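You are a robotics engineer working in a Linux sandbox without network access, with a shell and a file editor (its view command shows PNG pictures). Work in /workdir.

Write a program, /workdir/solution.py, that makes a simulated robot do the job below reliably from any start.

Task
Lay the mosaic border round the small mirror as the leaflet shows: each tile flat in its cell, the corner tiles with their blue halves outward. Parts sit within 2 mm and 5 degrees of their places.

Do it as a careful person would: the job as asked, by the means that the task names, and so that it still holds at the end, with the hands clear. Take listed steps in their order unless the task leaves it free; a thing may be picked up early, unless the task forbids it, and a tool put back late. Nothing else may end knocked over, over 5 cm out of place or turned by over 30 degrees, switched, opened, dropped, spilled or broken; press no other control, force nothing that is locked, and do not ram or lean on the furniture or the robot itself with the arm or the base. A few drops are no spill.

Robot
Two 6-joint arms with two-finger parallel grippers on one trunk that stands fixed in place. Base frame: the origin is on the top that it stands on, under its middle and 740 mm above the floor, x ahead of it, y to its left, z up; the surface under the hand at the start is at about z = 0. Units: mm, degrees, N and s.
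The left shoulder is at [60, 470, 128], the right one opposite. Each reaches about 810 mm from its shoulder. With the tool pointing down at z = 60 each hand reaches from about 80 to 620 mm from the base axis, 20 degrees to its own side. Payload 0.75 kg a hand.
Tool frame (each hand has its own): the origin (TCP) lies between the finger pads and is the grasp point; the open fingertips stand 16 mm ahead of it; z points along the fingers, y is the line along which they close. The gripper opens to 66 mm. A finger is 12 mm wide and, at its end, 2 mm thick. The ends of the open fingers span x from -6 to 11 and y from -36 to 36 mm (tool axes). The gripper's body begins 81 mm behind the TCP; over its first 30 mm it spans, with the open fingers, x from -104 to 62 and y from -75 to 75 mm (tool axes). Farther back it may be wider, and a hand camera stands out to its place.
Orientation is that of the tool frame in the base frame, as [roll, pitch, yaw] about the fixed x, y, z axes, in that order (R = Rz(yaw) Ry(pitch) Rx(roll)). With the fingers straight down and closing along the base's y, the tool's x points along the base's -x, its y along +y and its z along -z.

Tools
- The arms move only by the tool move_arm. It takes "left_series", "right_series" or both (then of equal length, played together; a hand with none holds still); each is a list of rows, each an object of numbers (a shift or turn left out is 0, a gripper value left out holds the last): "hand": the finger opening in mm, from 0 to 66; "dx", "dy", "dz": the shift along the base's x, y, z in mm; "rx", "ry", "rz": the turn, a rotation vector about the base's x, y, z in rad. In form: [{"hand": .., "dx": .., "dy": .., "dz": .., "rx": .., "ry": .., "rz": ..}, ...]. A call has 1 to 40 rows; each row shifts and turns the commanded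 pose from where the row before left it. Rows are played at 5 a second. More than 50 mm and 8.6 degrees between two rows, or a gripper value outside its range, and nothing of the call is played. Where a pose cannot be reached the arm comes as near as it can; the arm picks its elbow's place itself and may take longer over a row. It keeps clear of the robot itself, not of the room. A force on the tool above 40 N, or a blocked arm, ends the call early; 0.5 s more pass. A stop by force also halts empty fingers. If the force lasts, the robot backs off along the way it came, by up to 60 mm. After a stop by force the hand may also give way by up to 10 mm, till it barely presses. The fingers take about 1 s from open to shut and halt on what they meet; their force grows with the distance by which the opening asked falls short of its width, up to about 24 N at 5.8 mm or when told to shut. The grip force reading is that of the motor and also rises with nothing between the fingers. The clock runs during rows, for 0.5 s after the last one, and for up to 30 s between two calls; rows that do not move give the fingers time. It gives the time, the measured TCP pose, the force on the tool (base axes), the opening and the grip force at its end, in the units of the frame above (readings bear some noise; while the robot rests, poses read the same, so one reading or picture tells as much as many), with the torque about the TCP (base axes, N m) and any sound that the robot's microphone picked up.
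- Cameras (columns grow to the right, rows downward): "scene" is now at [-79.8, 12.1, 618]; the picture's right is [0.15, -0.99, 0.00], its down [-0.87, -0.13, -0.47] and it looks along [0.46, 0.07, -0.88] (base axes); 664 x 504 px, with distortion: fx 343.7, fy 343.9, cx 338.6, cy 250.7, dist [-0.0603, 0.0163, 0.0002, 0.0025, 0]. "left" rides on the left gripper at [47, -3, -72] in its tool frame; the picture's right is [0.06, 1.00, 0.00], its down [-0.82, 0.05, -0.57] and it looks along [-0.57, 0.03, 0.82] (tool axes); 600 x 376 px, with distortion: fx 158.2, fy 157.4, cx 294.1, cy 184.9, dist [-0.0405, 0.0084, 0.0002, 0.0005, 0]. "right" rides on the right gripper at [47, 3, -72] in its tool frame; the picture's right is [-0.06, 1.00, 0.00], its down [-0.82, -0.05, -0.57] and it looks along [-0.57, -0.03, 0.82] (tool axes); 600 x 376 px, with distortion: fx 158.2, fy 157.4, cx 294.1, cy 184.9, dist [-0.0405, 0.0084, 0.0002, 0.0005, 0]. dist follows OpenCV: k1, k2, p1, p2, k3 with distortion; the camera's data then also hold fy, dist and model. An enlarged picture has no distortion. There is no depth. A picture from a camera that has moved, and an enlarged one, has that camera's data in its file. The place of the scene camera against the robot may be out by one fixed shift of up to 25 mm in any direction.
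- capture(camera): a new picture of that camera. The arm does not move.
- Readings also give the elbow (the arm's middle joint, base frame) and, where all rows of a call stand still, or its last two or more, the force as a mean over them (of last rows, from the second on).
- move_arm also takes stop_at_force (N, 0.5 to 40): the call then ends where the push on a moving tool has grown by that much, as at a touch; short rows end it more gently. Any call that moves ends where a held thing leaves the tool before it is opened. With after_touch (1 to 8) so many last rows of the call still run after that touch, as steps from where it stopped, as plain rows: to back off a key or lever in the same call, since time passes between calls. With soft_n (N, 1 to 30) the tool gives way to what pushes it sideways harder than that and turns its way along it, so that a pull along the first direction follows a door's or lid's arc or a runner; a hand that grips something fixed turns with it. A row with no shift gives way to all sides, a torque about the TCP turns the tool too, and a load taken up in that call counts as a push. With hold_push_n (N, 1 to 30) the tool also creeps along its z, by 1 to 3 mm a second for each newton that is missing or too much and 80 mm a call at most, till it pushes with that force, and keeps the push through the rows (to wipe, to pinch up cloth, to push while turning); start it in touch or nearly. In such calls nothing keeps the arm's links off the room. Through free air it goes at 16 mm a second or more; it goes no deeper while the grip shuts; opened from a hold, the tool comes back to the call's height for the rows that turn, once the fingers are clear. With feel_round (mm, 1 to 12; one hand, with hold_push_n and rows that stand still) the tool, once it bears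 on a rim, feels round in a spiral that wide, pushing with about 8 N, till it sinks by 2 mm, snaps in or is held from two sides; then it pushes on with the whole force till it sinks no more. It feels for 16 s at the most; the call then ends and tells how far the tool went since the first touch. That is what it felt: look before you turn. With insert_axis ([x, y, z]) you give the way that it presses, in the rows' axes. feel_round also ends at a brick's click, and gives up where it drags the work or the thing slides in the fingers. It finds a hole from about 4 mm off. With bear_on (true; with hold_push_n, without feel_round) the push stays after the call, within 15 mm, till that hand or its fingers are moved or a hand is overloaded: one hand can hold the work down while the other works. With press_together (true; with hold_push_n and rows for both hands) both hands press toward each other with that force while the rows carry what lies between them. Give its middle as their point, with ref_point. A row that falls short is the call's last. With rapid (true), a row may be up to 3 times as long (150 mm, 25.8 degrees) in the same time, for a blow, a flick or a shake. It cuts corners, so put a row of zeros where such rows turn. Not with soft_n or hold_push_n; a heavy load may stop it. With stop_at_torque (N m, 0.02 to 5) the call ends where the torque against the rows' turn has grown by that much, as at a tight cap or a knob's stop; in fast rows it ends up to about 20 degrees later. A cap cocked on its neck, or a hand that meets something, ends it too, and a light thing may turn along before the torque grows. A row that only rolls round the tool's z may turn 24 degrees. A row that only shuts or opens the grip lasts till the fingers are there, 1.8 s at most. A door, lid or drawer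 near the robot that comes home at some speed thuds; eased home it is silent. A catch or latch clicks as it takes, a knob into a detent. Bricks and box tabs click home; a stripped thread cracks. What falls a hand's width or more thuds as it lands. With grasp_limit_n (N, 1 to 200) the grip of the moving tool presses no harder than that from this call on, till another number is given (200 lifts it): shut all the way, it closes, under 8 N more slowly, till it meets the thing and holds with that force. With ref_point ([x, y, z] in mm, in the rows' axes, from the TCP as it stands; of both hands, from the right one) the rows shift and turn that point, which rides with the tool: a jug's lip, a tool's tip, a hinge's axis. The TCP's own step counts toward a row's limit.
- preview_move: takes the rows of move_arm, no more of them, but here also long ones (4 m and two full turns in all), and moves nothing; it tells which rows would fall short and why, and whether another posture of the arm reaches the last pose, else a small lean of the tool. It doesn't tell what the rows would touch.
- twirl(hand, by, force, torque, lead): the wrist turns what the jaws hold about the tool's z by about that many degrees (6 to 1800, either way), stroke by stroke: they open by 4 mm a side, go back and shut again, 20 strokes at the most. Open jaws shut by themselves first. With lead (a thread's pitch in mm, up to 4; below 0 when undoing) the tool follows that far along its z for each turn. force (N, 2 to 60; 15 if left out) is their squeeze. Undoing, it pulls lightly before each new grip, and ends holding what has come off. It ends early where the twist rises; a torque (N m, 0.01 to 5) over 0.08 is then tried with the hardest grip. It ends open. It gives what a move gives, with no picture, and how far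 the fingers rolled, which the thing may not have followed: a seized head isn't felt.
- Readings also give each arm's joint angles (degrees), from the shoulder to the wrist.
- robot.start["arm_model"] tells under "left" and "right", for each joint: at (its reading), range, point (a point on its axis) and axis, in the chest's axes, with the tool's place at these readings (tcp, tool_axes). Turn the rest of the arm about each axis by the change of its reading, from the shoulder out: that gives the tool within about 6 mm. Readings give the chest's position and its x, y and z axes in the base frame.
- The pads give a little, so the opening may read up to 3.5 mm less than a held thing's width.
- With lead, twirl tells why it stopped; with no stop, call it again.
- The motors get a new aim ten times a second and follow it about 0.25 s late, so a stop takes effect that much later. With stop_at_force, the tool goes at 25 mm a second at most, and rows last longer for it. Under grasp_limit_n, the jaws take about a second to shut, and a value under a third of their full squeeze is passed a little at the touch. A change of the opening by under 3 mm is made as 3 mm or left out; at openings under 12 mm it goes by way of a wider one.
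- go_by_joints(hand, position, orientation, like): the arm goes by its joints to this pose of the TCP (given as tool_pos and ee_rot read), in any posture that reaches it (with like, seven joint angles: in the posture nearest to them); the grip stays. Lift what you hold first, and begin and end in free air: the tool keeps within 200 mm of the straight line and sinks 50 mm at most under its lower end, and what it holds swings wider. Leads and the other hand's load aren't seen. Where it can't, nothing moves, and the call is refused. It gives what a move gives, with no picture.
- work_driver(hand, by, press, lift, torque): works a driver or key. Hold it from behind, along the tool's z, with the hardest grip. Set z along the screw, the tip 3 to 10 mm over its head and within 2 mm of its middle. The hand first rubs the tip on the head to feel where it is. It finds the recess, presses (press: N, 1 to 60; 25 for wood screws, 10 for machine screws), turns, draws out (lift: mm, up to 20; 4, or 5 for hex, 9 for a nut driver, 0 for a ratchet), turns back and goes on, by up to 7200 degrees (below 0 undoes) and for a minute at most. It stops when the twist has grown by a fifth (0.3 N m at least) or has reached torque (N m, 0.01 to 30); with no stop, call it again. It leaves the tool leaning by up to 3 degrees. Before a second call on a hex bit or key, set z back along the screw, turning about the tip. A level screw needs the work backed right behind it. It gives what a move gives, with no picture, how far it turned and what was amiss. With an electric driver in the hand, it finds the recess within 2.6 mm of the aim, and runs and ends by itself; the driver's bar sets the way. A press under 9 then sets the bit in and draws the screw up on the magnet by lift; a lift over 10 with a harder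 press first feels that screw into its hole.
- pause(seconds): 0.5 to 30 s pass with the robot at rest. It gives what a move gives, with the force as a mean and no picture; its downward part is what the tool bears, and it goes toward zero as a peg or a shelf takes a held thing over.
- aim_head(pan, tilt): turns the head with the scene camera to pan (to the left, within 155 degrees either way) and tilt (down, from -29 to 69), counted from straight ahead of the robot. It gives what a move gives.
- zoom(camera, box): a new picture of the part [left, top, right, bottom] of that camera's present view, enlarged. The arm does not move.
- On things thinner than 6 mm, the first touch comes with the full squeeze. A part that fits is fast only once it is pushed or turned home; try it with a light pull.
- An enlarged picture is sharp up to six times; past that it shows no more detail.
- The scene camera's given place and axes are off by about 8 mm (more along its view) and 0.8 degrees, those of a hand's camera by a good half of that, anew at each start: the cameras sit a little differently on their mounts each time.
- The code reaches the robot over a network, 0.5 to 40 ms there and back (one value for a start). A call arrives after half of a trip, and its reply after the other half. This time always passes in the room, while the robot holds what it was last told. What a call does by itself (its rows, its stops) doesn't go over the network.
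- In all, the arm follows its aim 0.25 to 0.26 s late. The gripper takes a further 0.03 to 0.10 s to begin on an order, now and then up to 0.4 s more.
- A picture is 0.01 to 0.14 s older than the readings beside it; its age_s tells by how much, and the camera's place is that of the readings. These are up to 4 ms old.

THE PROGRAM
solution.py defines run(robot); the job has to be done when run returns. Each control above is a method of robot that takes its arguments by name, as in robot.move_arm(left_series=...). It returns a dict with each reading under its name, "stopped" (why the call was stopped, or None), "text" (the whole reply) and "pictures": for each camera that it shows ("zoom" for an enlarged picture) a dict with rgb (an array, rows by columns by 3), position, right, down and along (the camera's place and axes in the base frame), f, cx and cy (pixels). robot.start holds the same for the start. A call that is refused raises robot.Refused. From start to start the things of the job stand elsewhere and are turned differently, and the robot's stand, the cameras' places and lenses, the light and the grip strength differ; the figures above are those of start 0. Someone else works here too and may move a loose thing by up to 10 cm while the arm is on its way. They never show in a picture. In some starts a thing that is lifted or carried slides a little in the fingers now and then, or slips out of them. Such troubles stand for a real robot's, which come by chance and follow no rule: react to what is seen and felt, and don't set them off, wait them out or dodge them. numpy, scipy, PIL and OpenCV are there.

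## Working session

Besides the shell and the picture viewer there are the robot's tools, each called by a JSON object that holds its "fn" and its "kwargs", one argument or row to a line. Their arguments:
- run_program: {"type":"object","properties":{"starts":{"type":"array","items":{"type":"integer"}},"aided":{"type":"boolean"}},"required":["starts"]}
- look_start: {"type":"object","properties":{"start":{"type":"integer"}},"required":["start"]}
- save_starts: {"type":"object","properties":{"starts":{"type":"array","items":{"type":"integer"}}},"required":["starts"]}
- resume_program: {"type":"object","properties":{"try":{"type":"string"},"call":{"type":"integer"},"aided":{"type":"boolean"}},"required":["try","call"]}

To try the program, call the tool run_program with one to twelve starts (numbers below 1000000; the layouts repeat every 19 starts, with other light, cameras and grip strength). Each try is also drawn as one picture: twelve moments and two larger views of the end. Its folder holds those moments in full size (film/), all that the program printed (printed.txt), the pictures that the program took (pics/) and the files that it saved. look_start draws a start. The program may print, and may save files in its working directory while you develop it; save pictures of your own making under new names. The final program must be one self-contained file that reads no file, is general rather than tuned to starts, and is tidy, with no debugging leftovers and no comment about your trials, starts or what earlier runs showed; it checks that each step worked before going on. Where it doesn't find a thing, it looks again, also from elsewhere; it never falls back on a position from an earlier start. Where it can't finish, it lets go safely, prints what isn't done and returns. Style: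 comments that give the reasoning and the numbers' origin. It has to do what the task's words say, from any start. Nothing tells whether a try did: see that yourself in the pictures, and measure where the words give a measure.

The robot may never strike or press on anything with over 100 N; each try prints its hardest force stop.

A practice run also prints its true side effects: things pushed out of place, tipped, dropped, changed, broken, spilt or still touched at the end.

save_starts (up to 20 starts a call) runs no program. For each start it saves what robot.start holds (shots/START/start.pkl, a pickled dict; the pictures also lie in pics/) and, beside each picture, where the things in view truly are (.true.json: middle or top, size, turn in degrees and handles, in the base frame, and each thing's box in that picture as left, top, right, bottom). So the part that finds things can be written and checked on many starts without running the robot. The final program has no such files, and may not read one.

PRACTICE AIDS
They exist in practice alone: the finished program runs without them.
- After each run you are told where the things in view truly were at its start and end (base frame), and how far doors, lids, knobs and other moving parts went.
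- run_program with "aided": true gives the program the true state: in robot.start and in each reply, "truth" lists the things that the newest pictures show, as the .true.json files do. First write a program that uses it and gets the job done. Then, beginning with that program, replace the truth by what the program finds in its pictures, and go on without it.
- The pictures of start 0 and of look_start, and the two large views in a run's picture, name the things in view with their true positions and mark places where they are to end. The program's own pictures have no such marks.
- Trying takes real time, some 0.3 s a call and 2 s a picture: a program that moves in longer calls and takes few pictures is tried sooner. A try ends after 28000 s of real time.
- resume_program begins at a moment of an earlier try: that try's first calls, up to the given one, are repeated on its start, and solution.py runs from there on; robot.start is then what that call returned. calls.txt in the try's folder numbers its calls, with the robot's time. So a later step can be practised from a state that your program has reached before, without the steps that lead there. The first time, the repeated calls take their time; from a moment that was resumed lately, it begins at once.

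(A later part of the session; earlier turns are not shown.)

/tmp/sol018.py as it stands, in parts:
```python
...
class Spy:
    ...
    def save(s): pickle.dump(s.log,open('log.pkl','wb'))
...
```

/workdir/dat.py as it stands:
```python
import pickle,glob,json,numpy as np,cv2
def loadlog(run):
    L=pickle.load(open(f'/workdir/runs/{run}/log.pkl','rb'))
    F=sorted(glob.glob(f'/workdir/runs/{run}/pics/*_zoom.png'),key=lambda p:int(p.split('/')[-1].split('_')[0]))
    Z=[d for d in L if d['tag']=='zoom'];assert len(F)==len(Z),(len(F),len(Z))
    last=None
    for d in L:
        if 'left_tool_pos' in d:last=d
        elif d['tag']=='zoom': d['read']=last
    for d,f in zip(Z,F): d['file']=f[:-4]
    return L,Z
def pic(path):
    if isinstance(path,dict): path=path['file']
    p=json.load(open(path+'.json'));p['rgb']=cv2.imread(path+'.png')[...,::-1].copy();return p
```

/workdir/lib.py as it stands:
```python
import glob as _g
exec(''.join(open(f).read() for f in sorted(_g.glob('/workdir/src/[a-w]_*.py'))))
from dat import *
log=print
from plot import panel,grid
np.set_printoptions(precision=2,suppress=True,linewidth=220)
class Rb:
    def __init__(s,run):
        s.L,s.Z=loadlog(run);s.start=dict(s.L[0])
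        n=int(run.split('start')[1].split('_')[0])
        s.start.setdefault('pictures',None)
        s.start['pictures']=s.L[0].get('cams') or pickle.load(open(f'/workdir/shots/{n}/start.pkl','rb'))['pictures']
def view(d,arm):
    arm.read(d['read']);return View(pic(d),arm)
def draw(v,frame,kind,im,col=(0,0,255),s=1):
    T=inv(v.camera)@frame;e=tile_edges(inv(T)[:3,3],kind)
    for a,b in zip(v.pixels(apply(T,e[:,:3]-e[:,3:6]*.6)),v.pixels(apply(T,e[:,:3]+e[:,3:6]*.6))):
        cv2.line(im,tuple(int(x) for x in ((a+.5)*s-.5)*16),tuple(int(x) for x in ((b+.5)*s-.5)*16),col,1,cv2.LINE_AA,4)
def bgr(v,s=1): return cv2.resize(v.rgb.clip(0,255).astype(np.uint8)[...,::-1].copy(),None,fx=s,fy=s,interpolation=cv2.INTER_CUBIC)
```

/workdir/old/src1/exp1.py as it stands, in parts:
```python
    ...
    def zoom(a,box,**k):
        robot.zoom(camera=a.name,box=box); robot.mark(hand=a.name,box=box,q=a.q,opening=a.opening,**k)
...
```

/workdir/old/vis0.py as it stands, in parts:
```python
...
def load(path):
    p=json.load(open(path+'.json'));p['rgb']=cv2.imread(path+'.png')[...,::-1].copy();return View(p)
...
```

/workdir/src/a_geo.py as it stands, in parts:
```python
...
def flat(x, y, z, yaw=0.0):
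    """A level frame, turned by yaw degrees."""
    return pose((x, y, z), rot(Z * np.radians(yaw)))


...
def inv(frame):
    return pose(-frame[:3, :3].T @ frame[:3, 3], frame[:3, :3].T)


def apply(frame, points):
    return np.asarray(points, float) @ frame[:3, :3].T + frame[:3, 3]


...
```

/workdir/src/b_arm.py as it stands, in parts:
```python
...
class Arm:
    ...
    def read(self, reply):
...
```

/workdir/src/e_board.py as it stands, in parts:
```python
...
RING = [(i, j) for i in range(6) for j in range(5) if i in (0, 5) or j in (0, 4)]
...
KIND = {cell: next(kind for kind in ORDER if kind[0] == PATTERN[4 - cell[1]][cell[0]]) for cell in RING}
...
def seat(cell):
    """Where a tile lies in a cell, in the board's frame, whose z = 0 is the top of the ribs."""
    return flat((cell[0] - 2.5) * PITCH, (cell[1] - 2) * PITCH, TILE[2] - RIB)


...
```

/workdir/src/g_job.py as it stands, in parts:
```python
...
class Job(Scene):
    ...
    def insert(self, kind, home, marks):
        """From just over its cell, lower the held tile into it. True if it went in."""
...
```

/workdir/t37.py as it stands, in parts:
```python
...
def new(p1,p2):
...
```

```bash
cd /workdir && sed -n 1,140p solution.py; echo ...; sed -n 1690,1859p solution.py
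```

```text
"""Lay the mosaic border round the small mirror, in the leaflet's pattern and order.

A cell leaves its tile 0.75 mm of play, while the arms' readings are off by millimetres and degrees. So the work is
guided by enlarged pictures from the hand cameras:

1. Pictures of the fingertips, and of the board from many sides, tell each arm's joint errors and its camera's place.
2. A survey lists the loose tiles. Each is looked at again from near by before it is taken, as it may have been moved.
   One that leans, or that can't be laid from any grasp that reaches it, is set down flat and taken anew.
3. Over the cell, one picture shows both the held tile and the cell's ribs. The wrist corrects till they match, and
   the shoulder lowers the tile.
4. Two more pictures tell whether the tile is seated; if it isn't, it is laid again. At the end all are looked over.

A tile that slips out of the fingers, or is tipped out of its cell, is sought near where that happened. If it lies face
down it is stood on edge, and from there it is laid face up.

Lengths are in mm and angles in degrees, but rotation vectors are in radians. A pose or frame is a 4 x 4 matrix.
The hand's sizes are from the robot's description. Sizes and colours of tiles, board and mat are measured in
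enlarged pictures.
"""
from itertools import cycle, product

import cv2
import numpy as np
from scipy.ndimage import gaussian_filter1d
from scipy.optimize import least_squares
from scipy.spatial.transform import Rotation

X, Y, Z = np.eye(3)


class Trouble(Exception):
    """A step has failed in a way that the caller may try again."""


# ---------------------------------------------------------------------------------------------------------- Geometry


def rot(vector):
    """Rotation matrix of a rotation vector in radians."""
    return cv2.Rodrigues(np.asarray(vector, float))[0]


def rotvec(matrix):
    return Rotation.from_matrix(matrix[:3, :3]).as_rotvec()


def pose(place=(0, 0, 0), turn=np.eye(3)):
    frame = np.eye(4)
    frame[:3, :3], frame[:3, 3] = turn, place
    return frame


def flat(x, y, z, yaw=0.0):
    """A level frame, turned by yaw degrees."""
    return pose((x, y, z), rot(Z * np.radians(yaw)))


def quarter(count):
    return flat(0, 0, 0, 90 * count)


def nudge(step):
    """The frame of a small shift (mm) and turn (rad)."""
    return pose(step[:3], rot(step[3:6]))


def raised(frame, z):
    """The same frame, lifted to z if it is lower."""
    return pose(Z * max(z - frame[2, 3], 0)) @ frame


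def inv(frame):
    return pose(-frame[:3, :3].T @ frame[:3, 3], frame[:3, :3].T)


def apply(frame, points):
    return np.asarray(points, float) @ frame[:3, :3].T + frame[:3, 3]


def gap(a, b):
    """Shift and turn that lead from frame a to frame b, in a's axes."""
    between = inv(a) @ b
    return np.r_[between[:3, 3], rotvec(between)]


def offset(a, b):
    """Shift and turn that lead from frame a to frame b, in the axes in which both are given."""
    return np.r_[b[:3, 3] - a[:3, 3], rotvec(b[:3, :3] @ a[:3, :3].T)]


def unit(vectors):
    return vectors / np.maximum(np.linalg.norm(vectors, axis=-1, keepdims=True), 1e-9)


def meeting(rays):
    """The point nearest to some rays, each given by two points."""
    across = [np.cross(np.eye(3), unit(end - start)) for start, end in rays]
    sides = [matrix @ ray[0] for matrix, ray in zip(across, rays)]
    return np.linalg.lstsq(np.vstack(across), np.concatenate(sides), rcond=None)[0]


def yaw_of(frame):
    return np.degrees(np.arctan2(frame[1, 0] - frame[0, 1], frame[0, 0] + frame[1, 1]))


def tilt_of(frame):
    return np.degrees(np.arccos(np.clip(abs(frame[2, 2]), 0, 1)))


def wrap(angle, period=360.0):
    return (angle + period / 2) % period - period / 2


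# -------------------------------------------------------------------------------------------------------------- Arms

# The tool pointing straight down, fingers closing along y, hand camera on the -x side.
DOWN = pose(turn=np.diag([-1.0, 1.0, -1.0]))
# The outline of the gripper's body where it begins, and the corner of a fingertip that the camera sees (tool frame).
BODY = np.array([(x, side * y, -81) for side in (-1, 1)
                 for x, y in ((-104, 0), (-104, 40), (-50, 65), (0, 70), (62, 50), (62, 0))])
TIP = np.array([8.0, 0.0, 16.0])


def as_row(step):
    return dict(zip(("dx", "dy", "dz", "rx", "ry", "rz"), step.tolist()))


class Arm:
    """One arm, steered in joint angles (degrees) so that each joint's friction can be allowed for."""

    JOINTS = [0, 1, 3, 4, 5, 6]  # the third of the seven readings is a joint that this arm lacks

    def __init__(self, robot, name):
        self.robot, self.name = robot, name
        self.side = 1 if name == "left" else -1
        model, chest = robot.start["arm_model"][name], np.array(robot.start["chest position"])
        self.at = np.array(model["at"])[self.JOINTS]
        self.points = np.array(model["point"])[self.JOINTS] + chest
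        self.axes = unit(np.array(model["axis"])[self.JOINTS])
        self.home = pose(model["tcp"] + chest, Rotation.from_matrix(np.array(model["tool_axes"]).T).as_matrix())
...
        These may have shifted in their cells, so they are measured anew against this cell's ribs.
        """
        arm, tool = self.working, self.over(home, 19)
        # 31 mm past the cell, an upright hand has its camera right over the rib between cell and neighbour.
        sites = [pose(unit(tool[:3, 0] * (1, 1, 0)) * -past) @ tool for past in (31 - 35 * tool[2, 0], 18, 9)]
        arm.travel(next((site for site in sites if arm.room(arm.solve(site)) > 0), tool), CARRY)
        view = self.see_both(kind, MIDDLE, (6, 3, 1.5, 0.8))
        if cell_state(view, self.board, cell, self.laid_poses() + [self.carried()]) == "filled":
            raise Trouble("something lies in the cell")
        marks = []
        for other, frame in self.laid.items():
            if np.linalg.norm((frame - home)[:2, 3]) < 70:
                boxes = [self.board @ box for box in self.laid.values() if box is not frame] + [self.carried()]
                seen, borne, score = fit_tile(view, self.board @ frame, KIND[other], (1.8, 1, 0.6),
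                                              (1, 1, 0.01, 0.01, 0.01, 2), others=boxes, sunk=True)
                seen = inv(self.board) @ seen
                if borne > 0.6 and score > 9:
                    self.laid[other] = seat(other) @ flat(*np.clip((seen - seat(other))[:2, 3], -1, 1), 0, yaw_of(seen))
                    marks.append(other)
        return marks or None

    def lay(self, tile):
        """Lay the held tile in a cell for its kind, and see that it is seated."""
        arm = self.working
        ways = self.layings(arm, tile.kind, inv(self.held))
        if not ways:
            return self.set_down(tile)
        _, cell, count = ways[0]
        # Between the fingers, a tile looks 0.5 mm farther from the camera's side than it does once it lies free.
        home = seat(cell) @ quarter(count) @ pose(self.held[0, :3] * (-0.5, -0.5, 0))
        for attempt in range(9):
            # The wrist's small steps tilt the tile little by little, and it may slide: so start afresh now and then.
            if attempt % 3 == 0 or tilt_of(inv(self.board) @ self.carried()) > 2:
                marks = self.approach(tile.kind, cell, home)
                arm.settle(self.over(home, 14), 1.1)
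                arm.travel(self.over(home, 3.5))
            else:
                arm.follow([arm.lowered(-5)])
            if self.insert(tile.kind, home, marks):
                break
        else:
            raise Trouble("the tile won't go into its cell")
        self.let_go(GAPE - 4)
        self.loose.remove(tile)
        self.laid[cell] = seat(cell) @ quarter(count)
        self.verify(cell)

    def verify(self, cell):
        """A tile that isn't seated counts as loose again, to be taken up and laid anew."""
        seated = self.check_cell(cell)
        if not seated:
            self.loose.append(Loose(KIND[cell], self.board @ self.laid.pop(cell), 3, True))

    def review(self):
        """Look over the whole border once more, and closely at any tile that is in doubt."""
        doubted = set(self.laid)
        for arm in self.arms[::-1] if self.working is self.arms[1] else self.arms:
            view = self.find_board(arm)
            for cell in list(doubted):
                lie = self.lie_of(view, cell)
                if lie and lie[1] and tilt_of(lie[0]) < 2.2 and abs(gap(self.laid[cell], lie[0])[:3]).max() < 1.5:
                    doubted.remove(cell)
        for cell in sorted(doubted, key=lambda cell: (self.board @ seat(cell))[1, 3] * -self.working.side):
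            self.verify(cell)

    def recover(self, tile):
        """After a mishap: rise, put down what is still held, and look at everything anew if things may have changed."""
        arm, handled = self.working, self.held is not None
        arm.rise(CARRY + 10)
        if handled and not self.holding():
            self.falls.append((tile.kind, self.carried()[:2, 3]))
        if arm.lost:
            arm.travel(self.parking(arm), 130)
            arm.anchor(arm.solve(self.parking(arm)))
        if self.holding():
            self.find_board(arm)
            self.set_down(tile)
        self.held = None
        if handled or tile is None:
            arm.grip(66)
            self.survey()
        elif tile in self.loose:
            # The surer it is to be there, the more tries it gets before it has to be found anew.
            tile.misses += 1
            if tile.misses > int(tile.votes > 0.7) + 2 * tile.exact:
                self.loose.remove(tile)

    def next_tile(self, kind):
        """Tiles that lie on the board or have fallen go first; doubtful and troublesome ones go last."""
        def cost(tile):
            place = tile.frame[:3, 3]
            doubt = 9 - 3 * tile.votes if tile.votes <= 0.7 else -5 * (self.over_rim(place) < 0)
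            return (doubt + 2 * len(self.failures(tile)) + (place[1] * self.working.side < 0)
                    + min(self.from_fall(kind, tile.frame), ROLL) / 20)

        for tile in self.loose:
            if tile.exact and self.over_rim(tile.frame[:3, 3]) < 0:
                return tile
        for fresh in (False, True):
            # From afar, one that is missing may have passed for another kind; a look from near by will tell.
            doubtful = [tile for tile in self.loose if tile.votes <= 0.7 or self.surplus(tile.kind) > 0]
            tiles = [tile for tile in doubtful if self.surplus(kind) < 0 and self.from_fall(kind, tile.frame) < ROLL]
            tiles = tiles or [tile for tile in self.loose if tile.kind == kind] or doubtful * fresh
            if tiles:
                tile = min(tiles, key=cost)
                tile.kind = kind
                return tile
            if not fresh:
                self.survey()
        raise Trouble(f"no {kind} tile is to be seen")

    def begin(self):
        for arm in self.arms:
            arm.anchor(arm.solve(self.parking(arm)))
        for attempt in range(4):
            try:
                self.prepare()
                return self.survey()
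            except (Trouble, ValueError) as trouble:
                print("While looking round:", trouble)
                if attempt == 3:
                    raise

    def work(self):
        """Lay tile after tile in the leaflet's order; give up when 40 tries in a row have brought no headway."""
        tile, mishap, most, idle = None, False, 0, 0
        while idle < 40:
            idle = 0 if len(self.laid) > most else idle + 1
            most = max(most, len(self.laid))
            try:
                if mishap:
                    self.recover(tile)
                tile, mishap = None, False
                kind = next((kind for kind in ORDER if self.open_cells(kind)), None)
                if kind is None:
                    self.review()
                    if len(self.laid) == len(RING):
                        return
                    continue
                tile = self.next_tile(kind)
                if self.pick(tile) and tile.kind == kind:
                    self.lay(tile)
                else:
                    self.set_down(tile)
            except (Trouble, self.robot.Refused, ValueError) as trouble:  # a fit to a bad picture may be singular
                print("Trying again:", trouble)
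                mishap = True
        raise Trouble("no headway")

    def withdraw(self):
        """Put a tile that is still held back where it came from, and take the hand clear of the work."""
        for _ in range(3):
            try:
                if self.holding():
                    self.put(self.source)
                return self.use(None)
            except (Trouble, self.robot.Refused) as trouble:
                print("While withdrawing:", trouble)


def run(robot):
    job = Job(robot)
    try:
        job.begin()
        job.work()
    except Exception as trouble:  # whatever it was, the hand must still let go and come clear
        print("Stopped:", trouble)
    job.withdraw()
    missing = [f"{len(job.open_cells(kind))} {kind}" for kind in ORDER if job.open_cells(kind)]
    print("Tiles not laid: " + ", ".join(missing) if missing else "The border is laid.")
```

```bash
cd /workdir && cat > t81.py <<'EOF'
import glob,json,sys
from PIL import Image,ImageDraw
def sheet(starts,out):
    rows=[]
    for s in starts:
        d='runs/034_start%d'%s
        P=sorted(glob.glob(d+'/pics/*zoom.png'),key=lambda s:int(s.split('/')[-1].split('_')[0]))
        F=[(lambda j:j.get('f') or j.get('fx'))(json.load(open(p[:-4]+'.json'))) for p in P]
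        wide=[i for i,f in enumerate(F) if f<280]
        idx=wide[-3:-1]+[i for i in range(wide[-1]+1,len(P))][::2][:3]
        row=[]
        for i in idx:
            im=Image.open(P[i]).convert('RGB').resize((384,241),Image.LANCZOS);ImageDraw.Draw(im).text((4,4),'%d:%s'%(s,P[i].split('/')[-1][:4]),fill=(255,0,0));row.append(im)
        rows.append(row)
    M=Image.new('RGB',(5*384,241*len(rows)))
    for r,row in enumerate(rows):
        for c,im in enumerate(row): M.paste(im,(c*384,r*241))
    M.save(out)
sheet(range(1940,1945),'/tmp/e1.png');sheet(range(1945,1950),'/tmp/e2.png')
EOF
python3 t81.py; python3 - <<'EOF'
import sys; sys.path.insert(0,'/workdir')
import os; os.chdir('/workdir')
import re
from lib import *
src=open('t79.py').read()
text=src.split("'''")[1]
for line in text.strip().split('\n'):
    name,b,ts=line.split('|');x,y,yaw=map(float,b.split());B=flat(x,y,24,yaw);used=set()
    for k,tx,ty,ta in [t.split() for t in ts.split(';')]:
        p=apply(inv(B),(float(tx),float(ty),24));used.add(min(RING,key=lambda c:np.linalg.norm(seat(c)[:2,3]-p[:2])))
    print(name,[(KIND[c],tuple(np.round((B@seat(c))[:2,3]).astype(int).tolist())) for c in RING if c not in used])
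EOF
```

```text
1940 [('blue', (273, -8)), ('yellow', (397, -7)), ('white', (304, -70))]
1941 [('blue', (335, 136)), ('white', (366, 136)), ('yellow', (366, -20))]
1942 [('yellow', (273, 24)), ('white', (304, -68)), ('blue', (335, -68))]
1943 [('blue', (335, 86)), ('yellow', (273, 24)), ('white', (304, -68))]
1944 [('blue', (369, -12)), ('white', (367, -43)), ('yellow', (272, -68))]
1945 [('blue', (335, 86)), ('white', (304, -70)), ('yellow', (366, -70))]
1946 [('yellow', (338, 27)), ('white', (339, -35)), ('blue', (278, -67))]
1947 [('yellow', (288, -59)), ('white', (380, -24)), ('blue', (378, 7))]
1948 [('yellow', (288, 27)), ('white', (297, -34)), ('blue', (139, -25))]
1949 [('white', (366, 136)), ('teal', (397, 104)), ('corner', (273, -20))]
```

View /tmp/e1.png

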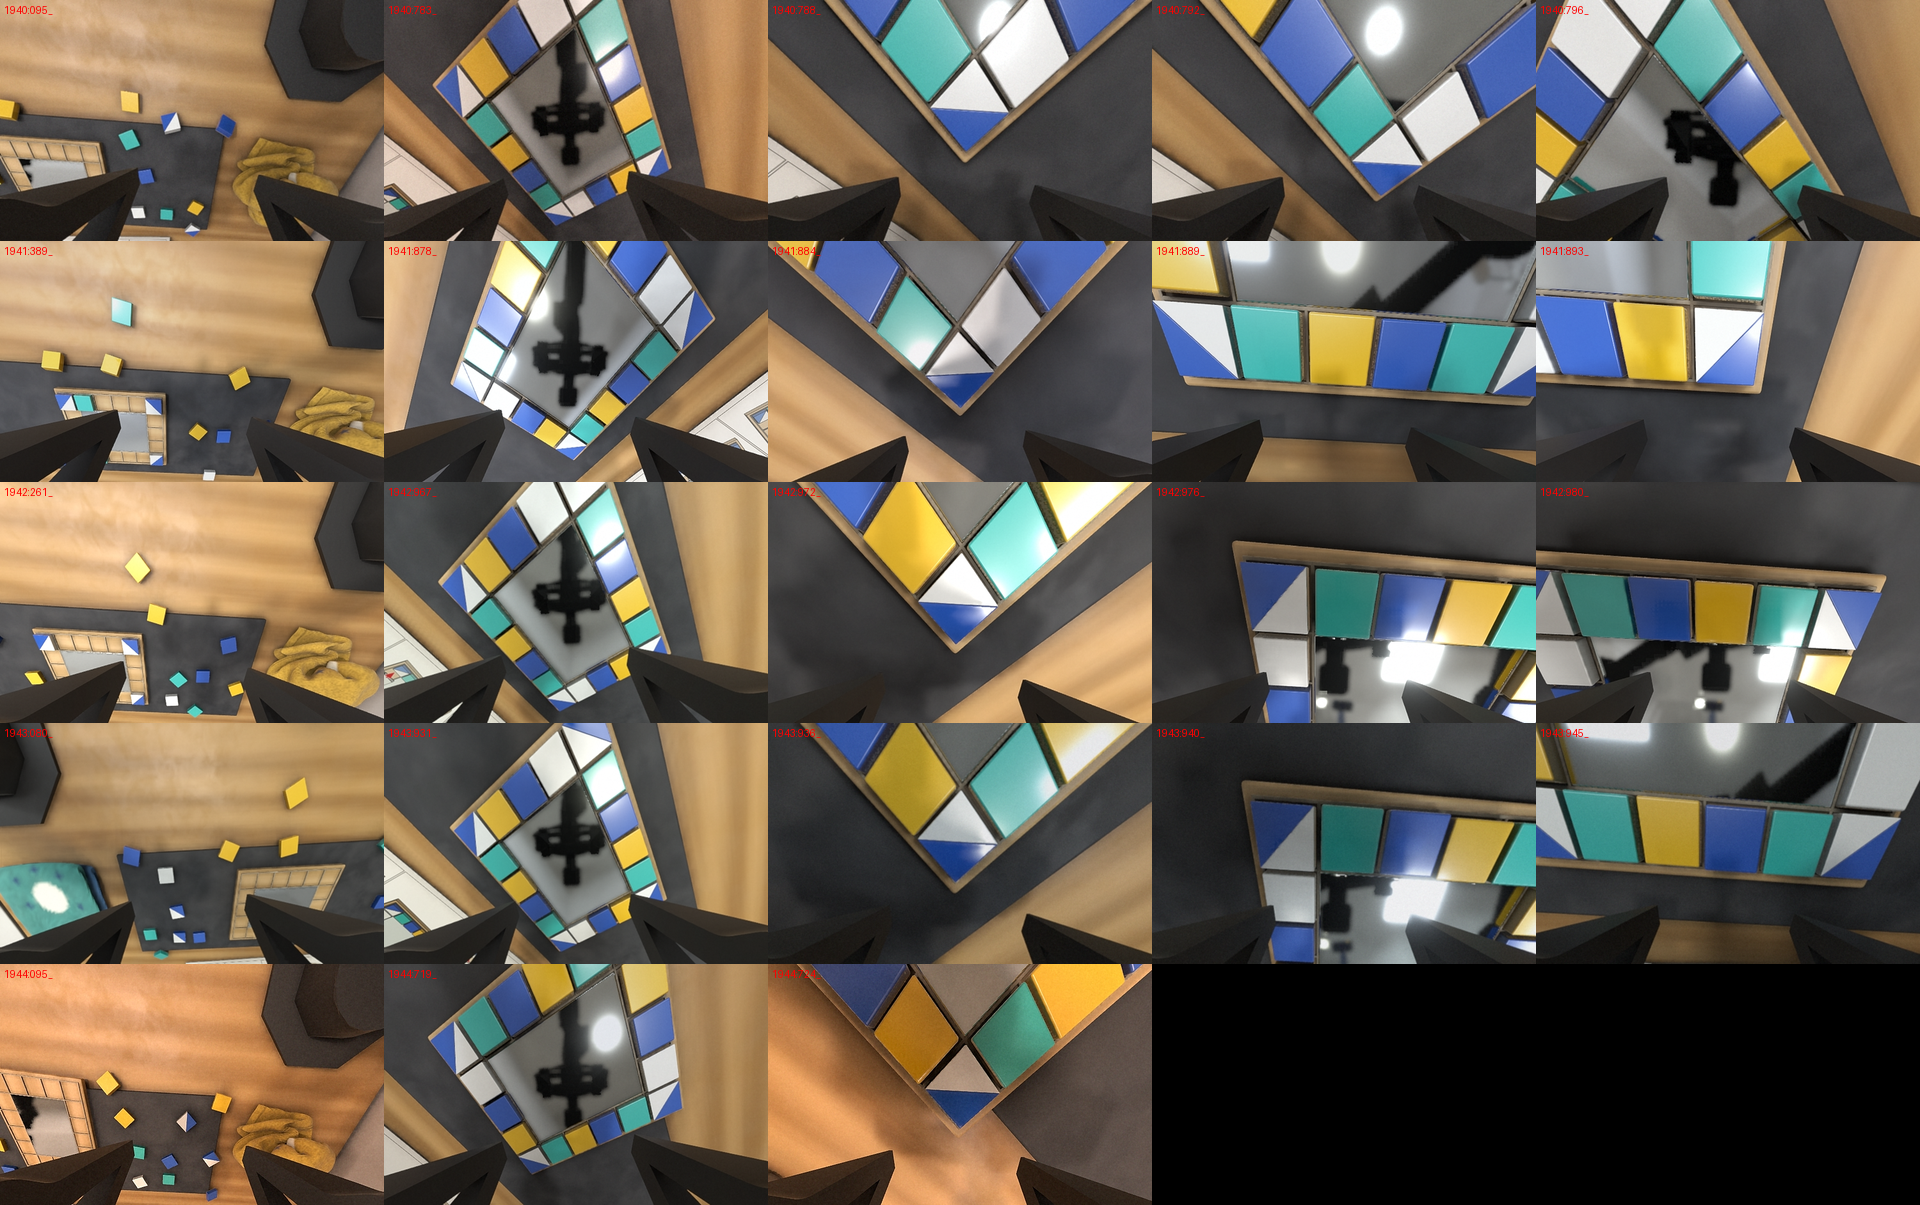

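View /tmp/e2.png

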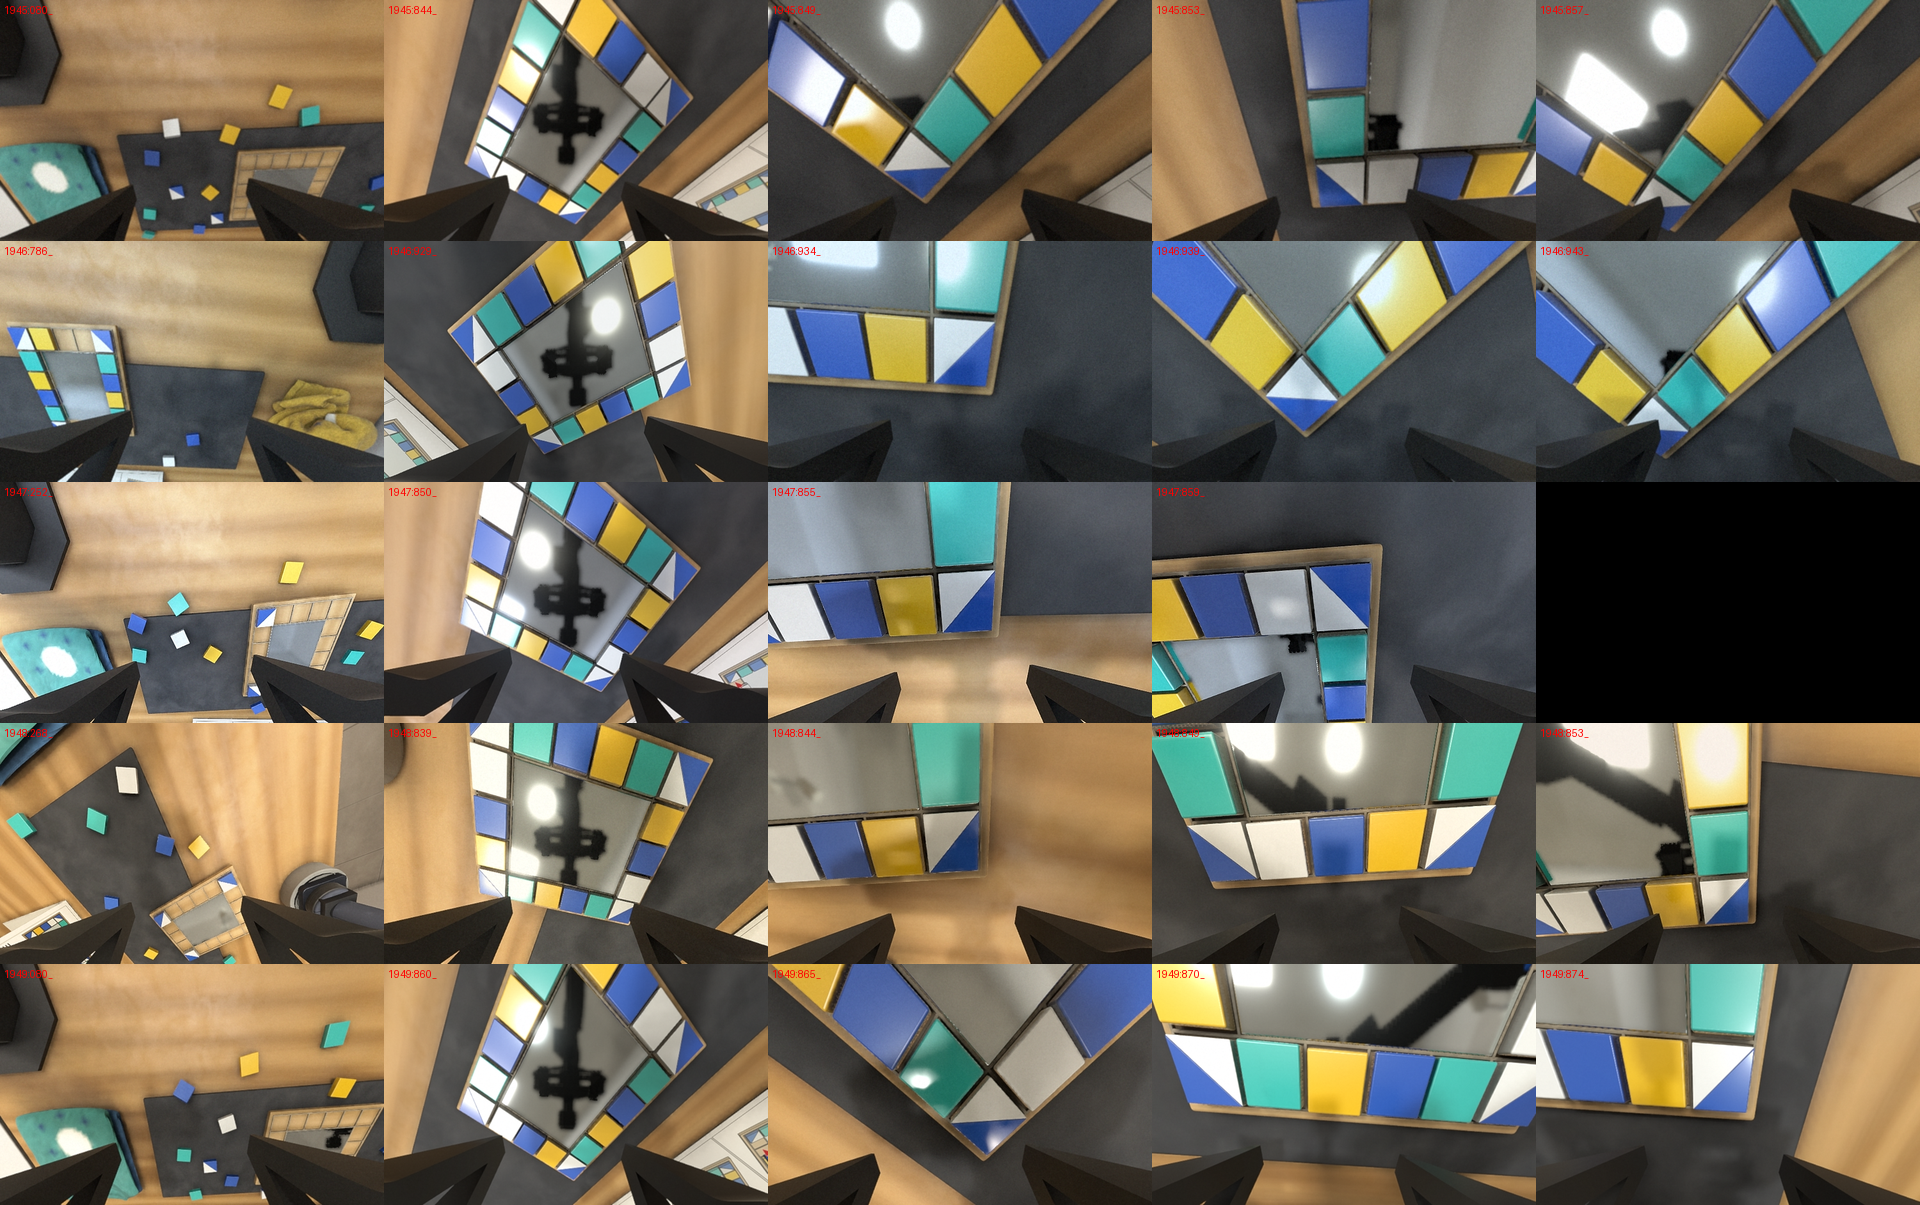

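```bash
cd /workdir; ls runs | sed 's/_start/ /' | awk '{a[$1]=a[$1]" "$2} END{for(k in a) print k":"a[k]}' | sort | while read l; do n=${l%%:*}; d=$(ls -d runs/${n}_* | head -1); echo "$l | lines $(wc -l < $d/solution.py) | truth-refs $(grep -c truth $d/solution.py) | calls $(wc -l < $d/calls.txt) | $(head -1 $d/calls.txt | cut -c1-60)"; done; cmp solution.py old/final_034.py && echo "solution.py unchanged since the last run"
```

```text
002: 1 | lines  | truth-refs  | calls  | 
003: 0 | lines 31 | truth-refs 1 | calls 10 | 1 1.6 s move_arm
004: 0 | lines 28 | truth-refs 0 | calls 118 | 1 1.4 s move_arm
005: 0 18 3 6 | lines 66 | truth-refs 4 | calls 129 | 1 1.7 s go_by_joints
006: 16 2 | lines 98 | truth-refs 2 | calls 330 | 1 1.6 s go_by_joints
007: 2 | lines 96 | truth-refs 2 | calls 167 | 1 1.5 s go_by_joints
008: 0 10 12 15 18 3 | lines 251 | truth-refs 4 | calls 142 | 1 1.6 s go_by_joints
009: 0 12 3 | lines 1185 | truth-refs 3 | calls 877 | 1 1.6 s go_by_joints
010: 0 | lines 1212 | truth-refs 3 | calls 305 | 1 1.5 s go_by_joints
011: 0 | lines 1208 | truth-refs 3 | calls 258 | 1 1.5 s go_by_joints
012: 0 | lines 1217 | truth-refs 3 | calls 399 | 1 1.5 s go_by_joints
013: 0 | lines 1229 | truth-refs 3 | calls 818 | 1 1.5 s go_by_joints
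014: 0 3 | lines 1435 | truth-refs 3 | calls 725 | 1 1.6 s go_by_joints
015: 0 3 | lines 1494 | truth-refs 3 | calls 835 | 1 1.6 s go_by_joints
016: 1 10 12 18 5 7 | lines 1497 | truth-refs 3 | calls 908 | 1 1.5 s go_by_joints
017: 10 12 18 2 4 6 | lines 1575 | truth-refs 3 | calls 919 | 1 1.8 s go_by_joints
018: 11 13 14 18 8 9 | lines 1626 | truth-refs 3 | calls 899 | 1 1.5 s go_by_joints
019: 13 | lines 437 | truth-refs 0 | calls 652 | 1 1.0 s go_by_joints
020: 11 13 15 16 17 | lines 1658 | truth-refs 3 | calls 776 | 1 1.5 s go_by_joints
021: 20 24 26 29 32 34 35 37 | lines 1689 | truth-refs 3 | calls 928 | 1 1.5 s go_by_joints
022: 38 41 48 51 | lines 1808 | truth-refs 3 | calls 809 | 1 1.7 s go_by_joints
023: 1901 1902 1903 1904 1905 1906 1907 1908 1909 1910 | lines 1732 | truth-refs 0 | calls 836 | 1 1.6 s go_by_joints
025: 1902 57 61 65 | lines 1834 | truth-refs 3 | calls 1444 | 1 1.6 s go_by_joints
026: 1902 57 61 65 | lines 1899 | truth-refs 3 | calls 1212 | 1 1.6 s go_by_joints
027: 43 49 50 65 | lines 1914 | truth-refs 3 | calls 1125 | 1 1.6 s go_by_joints
028: 43 50 65 | lines 1925 | truth-refs 3 | calls 134 | 1 1.6 s go_by_joints
029: 43 50 65 | lines 1927 | truth-refs 3 | calls 926 | 1 1.6 s go_by_joints
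030: 1911 1912 1913 1914 1915 1916 1917 1918 1919 1920 | lines 1832 | truth-refs 0 | calls 813 | 1 1.5 s go_by_joints
031: 1914 1917 | lines 1910 | truth-refs 3 | calls 780 | 1 1.6 s go_by_joints
032: 1917 | lines 1938 | truth-refs 3 | calls 1118 | 1 1.7 s go_by_joints
033: 1921 1922 1923 1924 1925 1926 1927 1928 1929 1936 | lines 1844 | truth-refs 0 | calls 878 | 1 1.6 s go_by_joints
034: 1940 1941 1942 1943 1944 1945 1946 1947 1948 1949 | lines 1859 | truth-refs 0 | calls 755 | 1 1.6 s go_by_joints
solution.py unchanged since the last runbash: runs/002_start1/solution.py: No such file or directory
grep: runs/002_start1/solution.py: No such file or directory
bash: runs/002_start1/calls.txt: No such file or directory
head: cannot open 'runs/002_start1/calls.txt' for reading: No such file or directory
```

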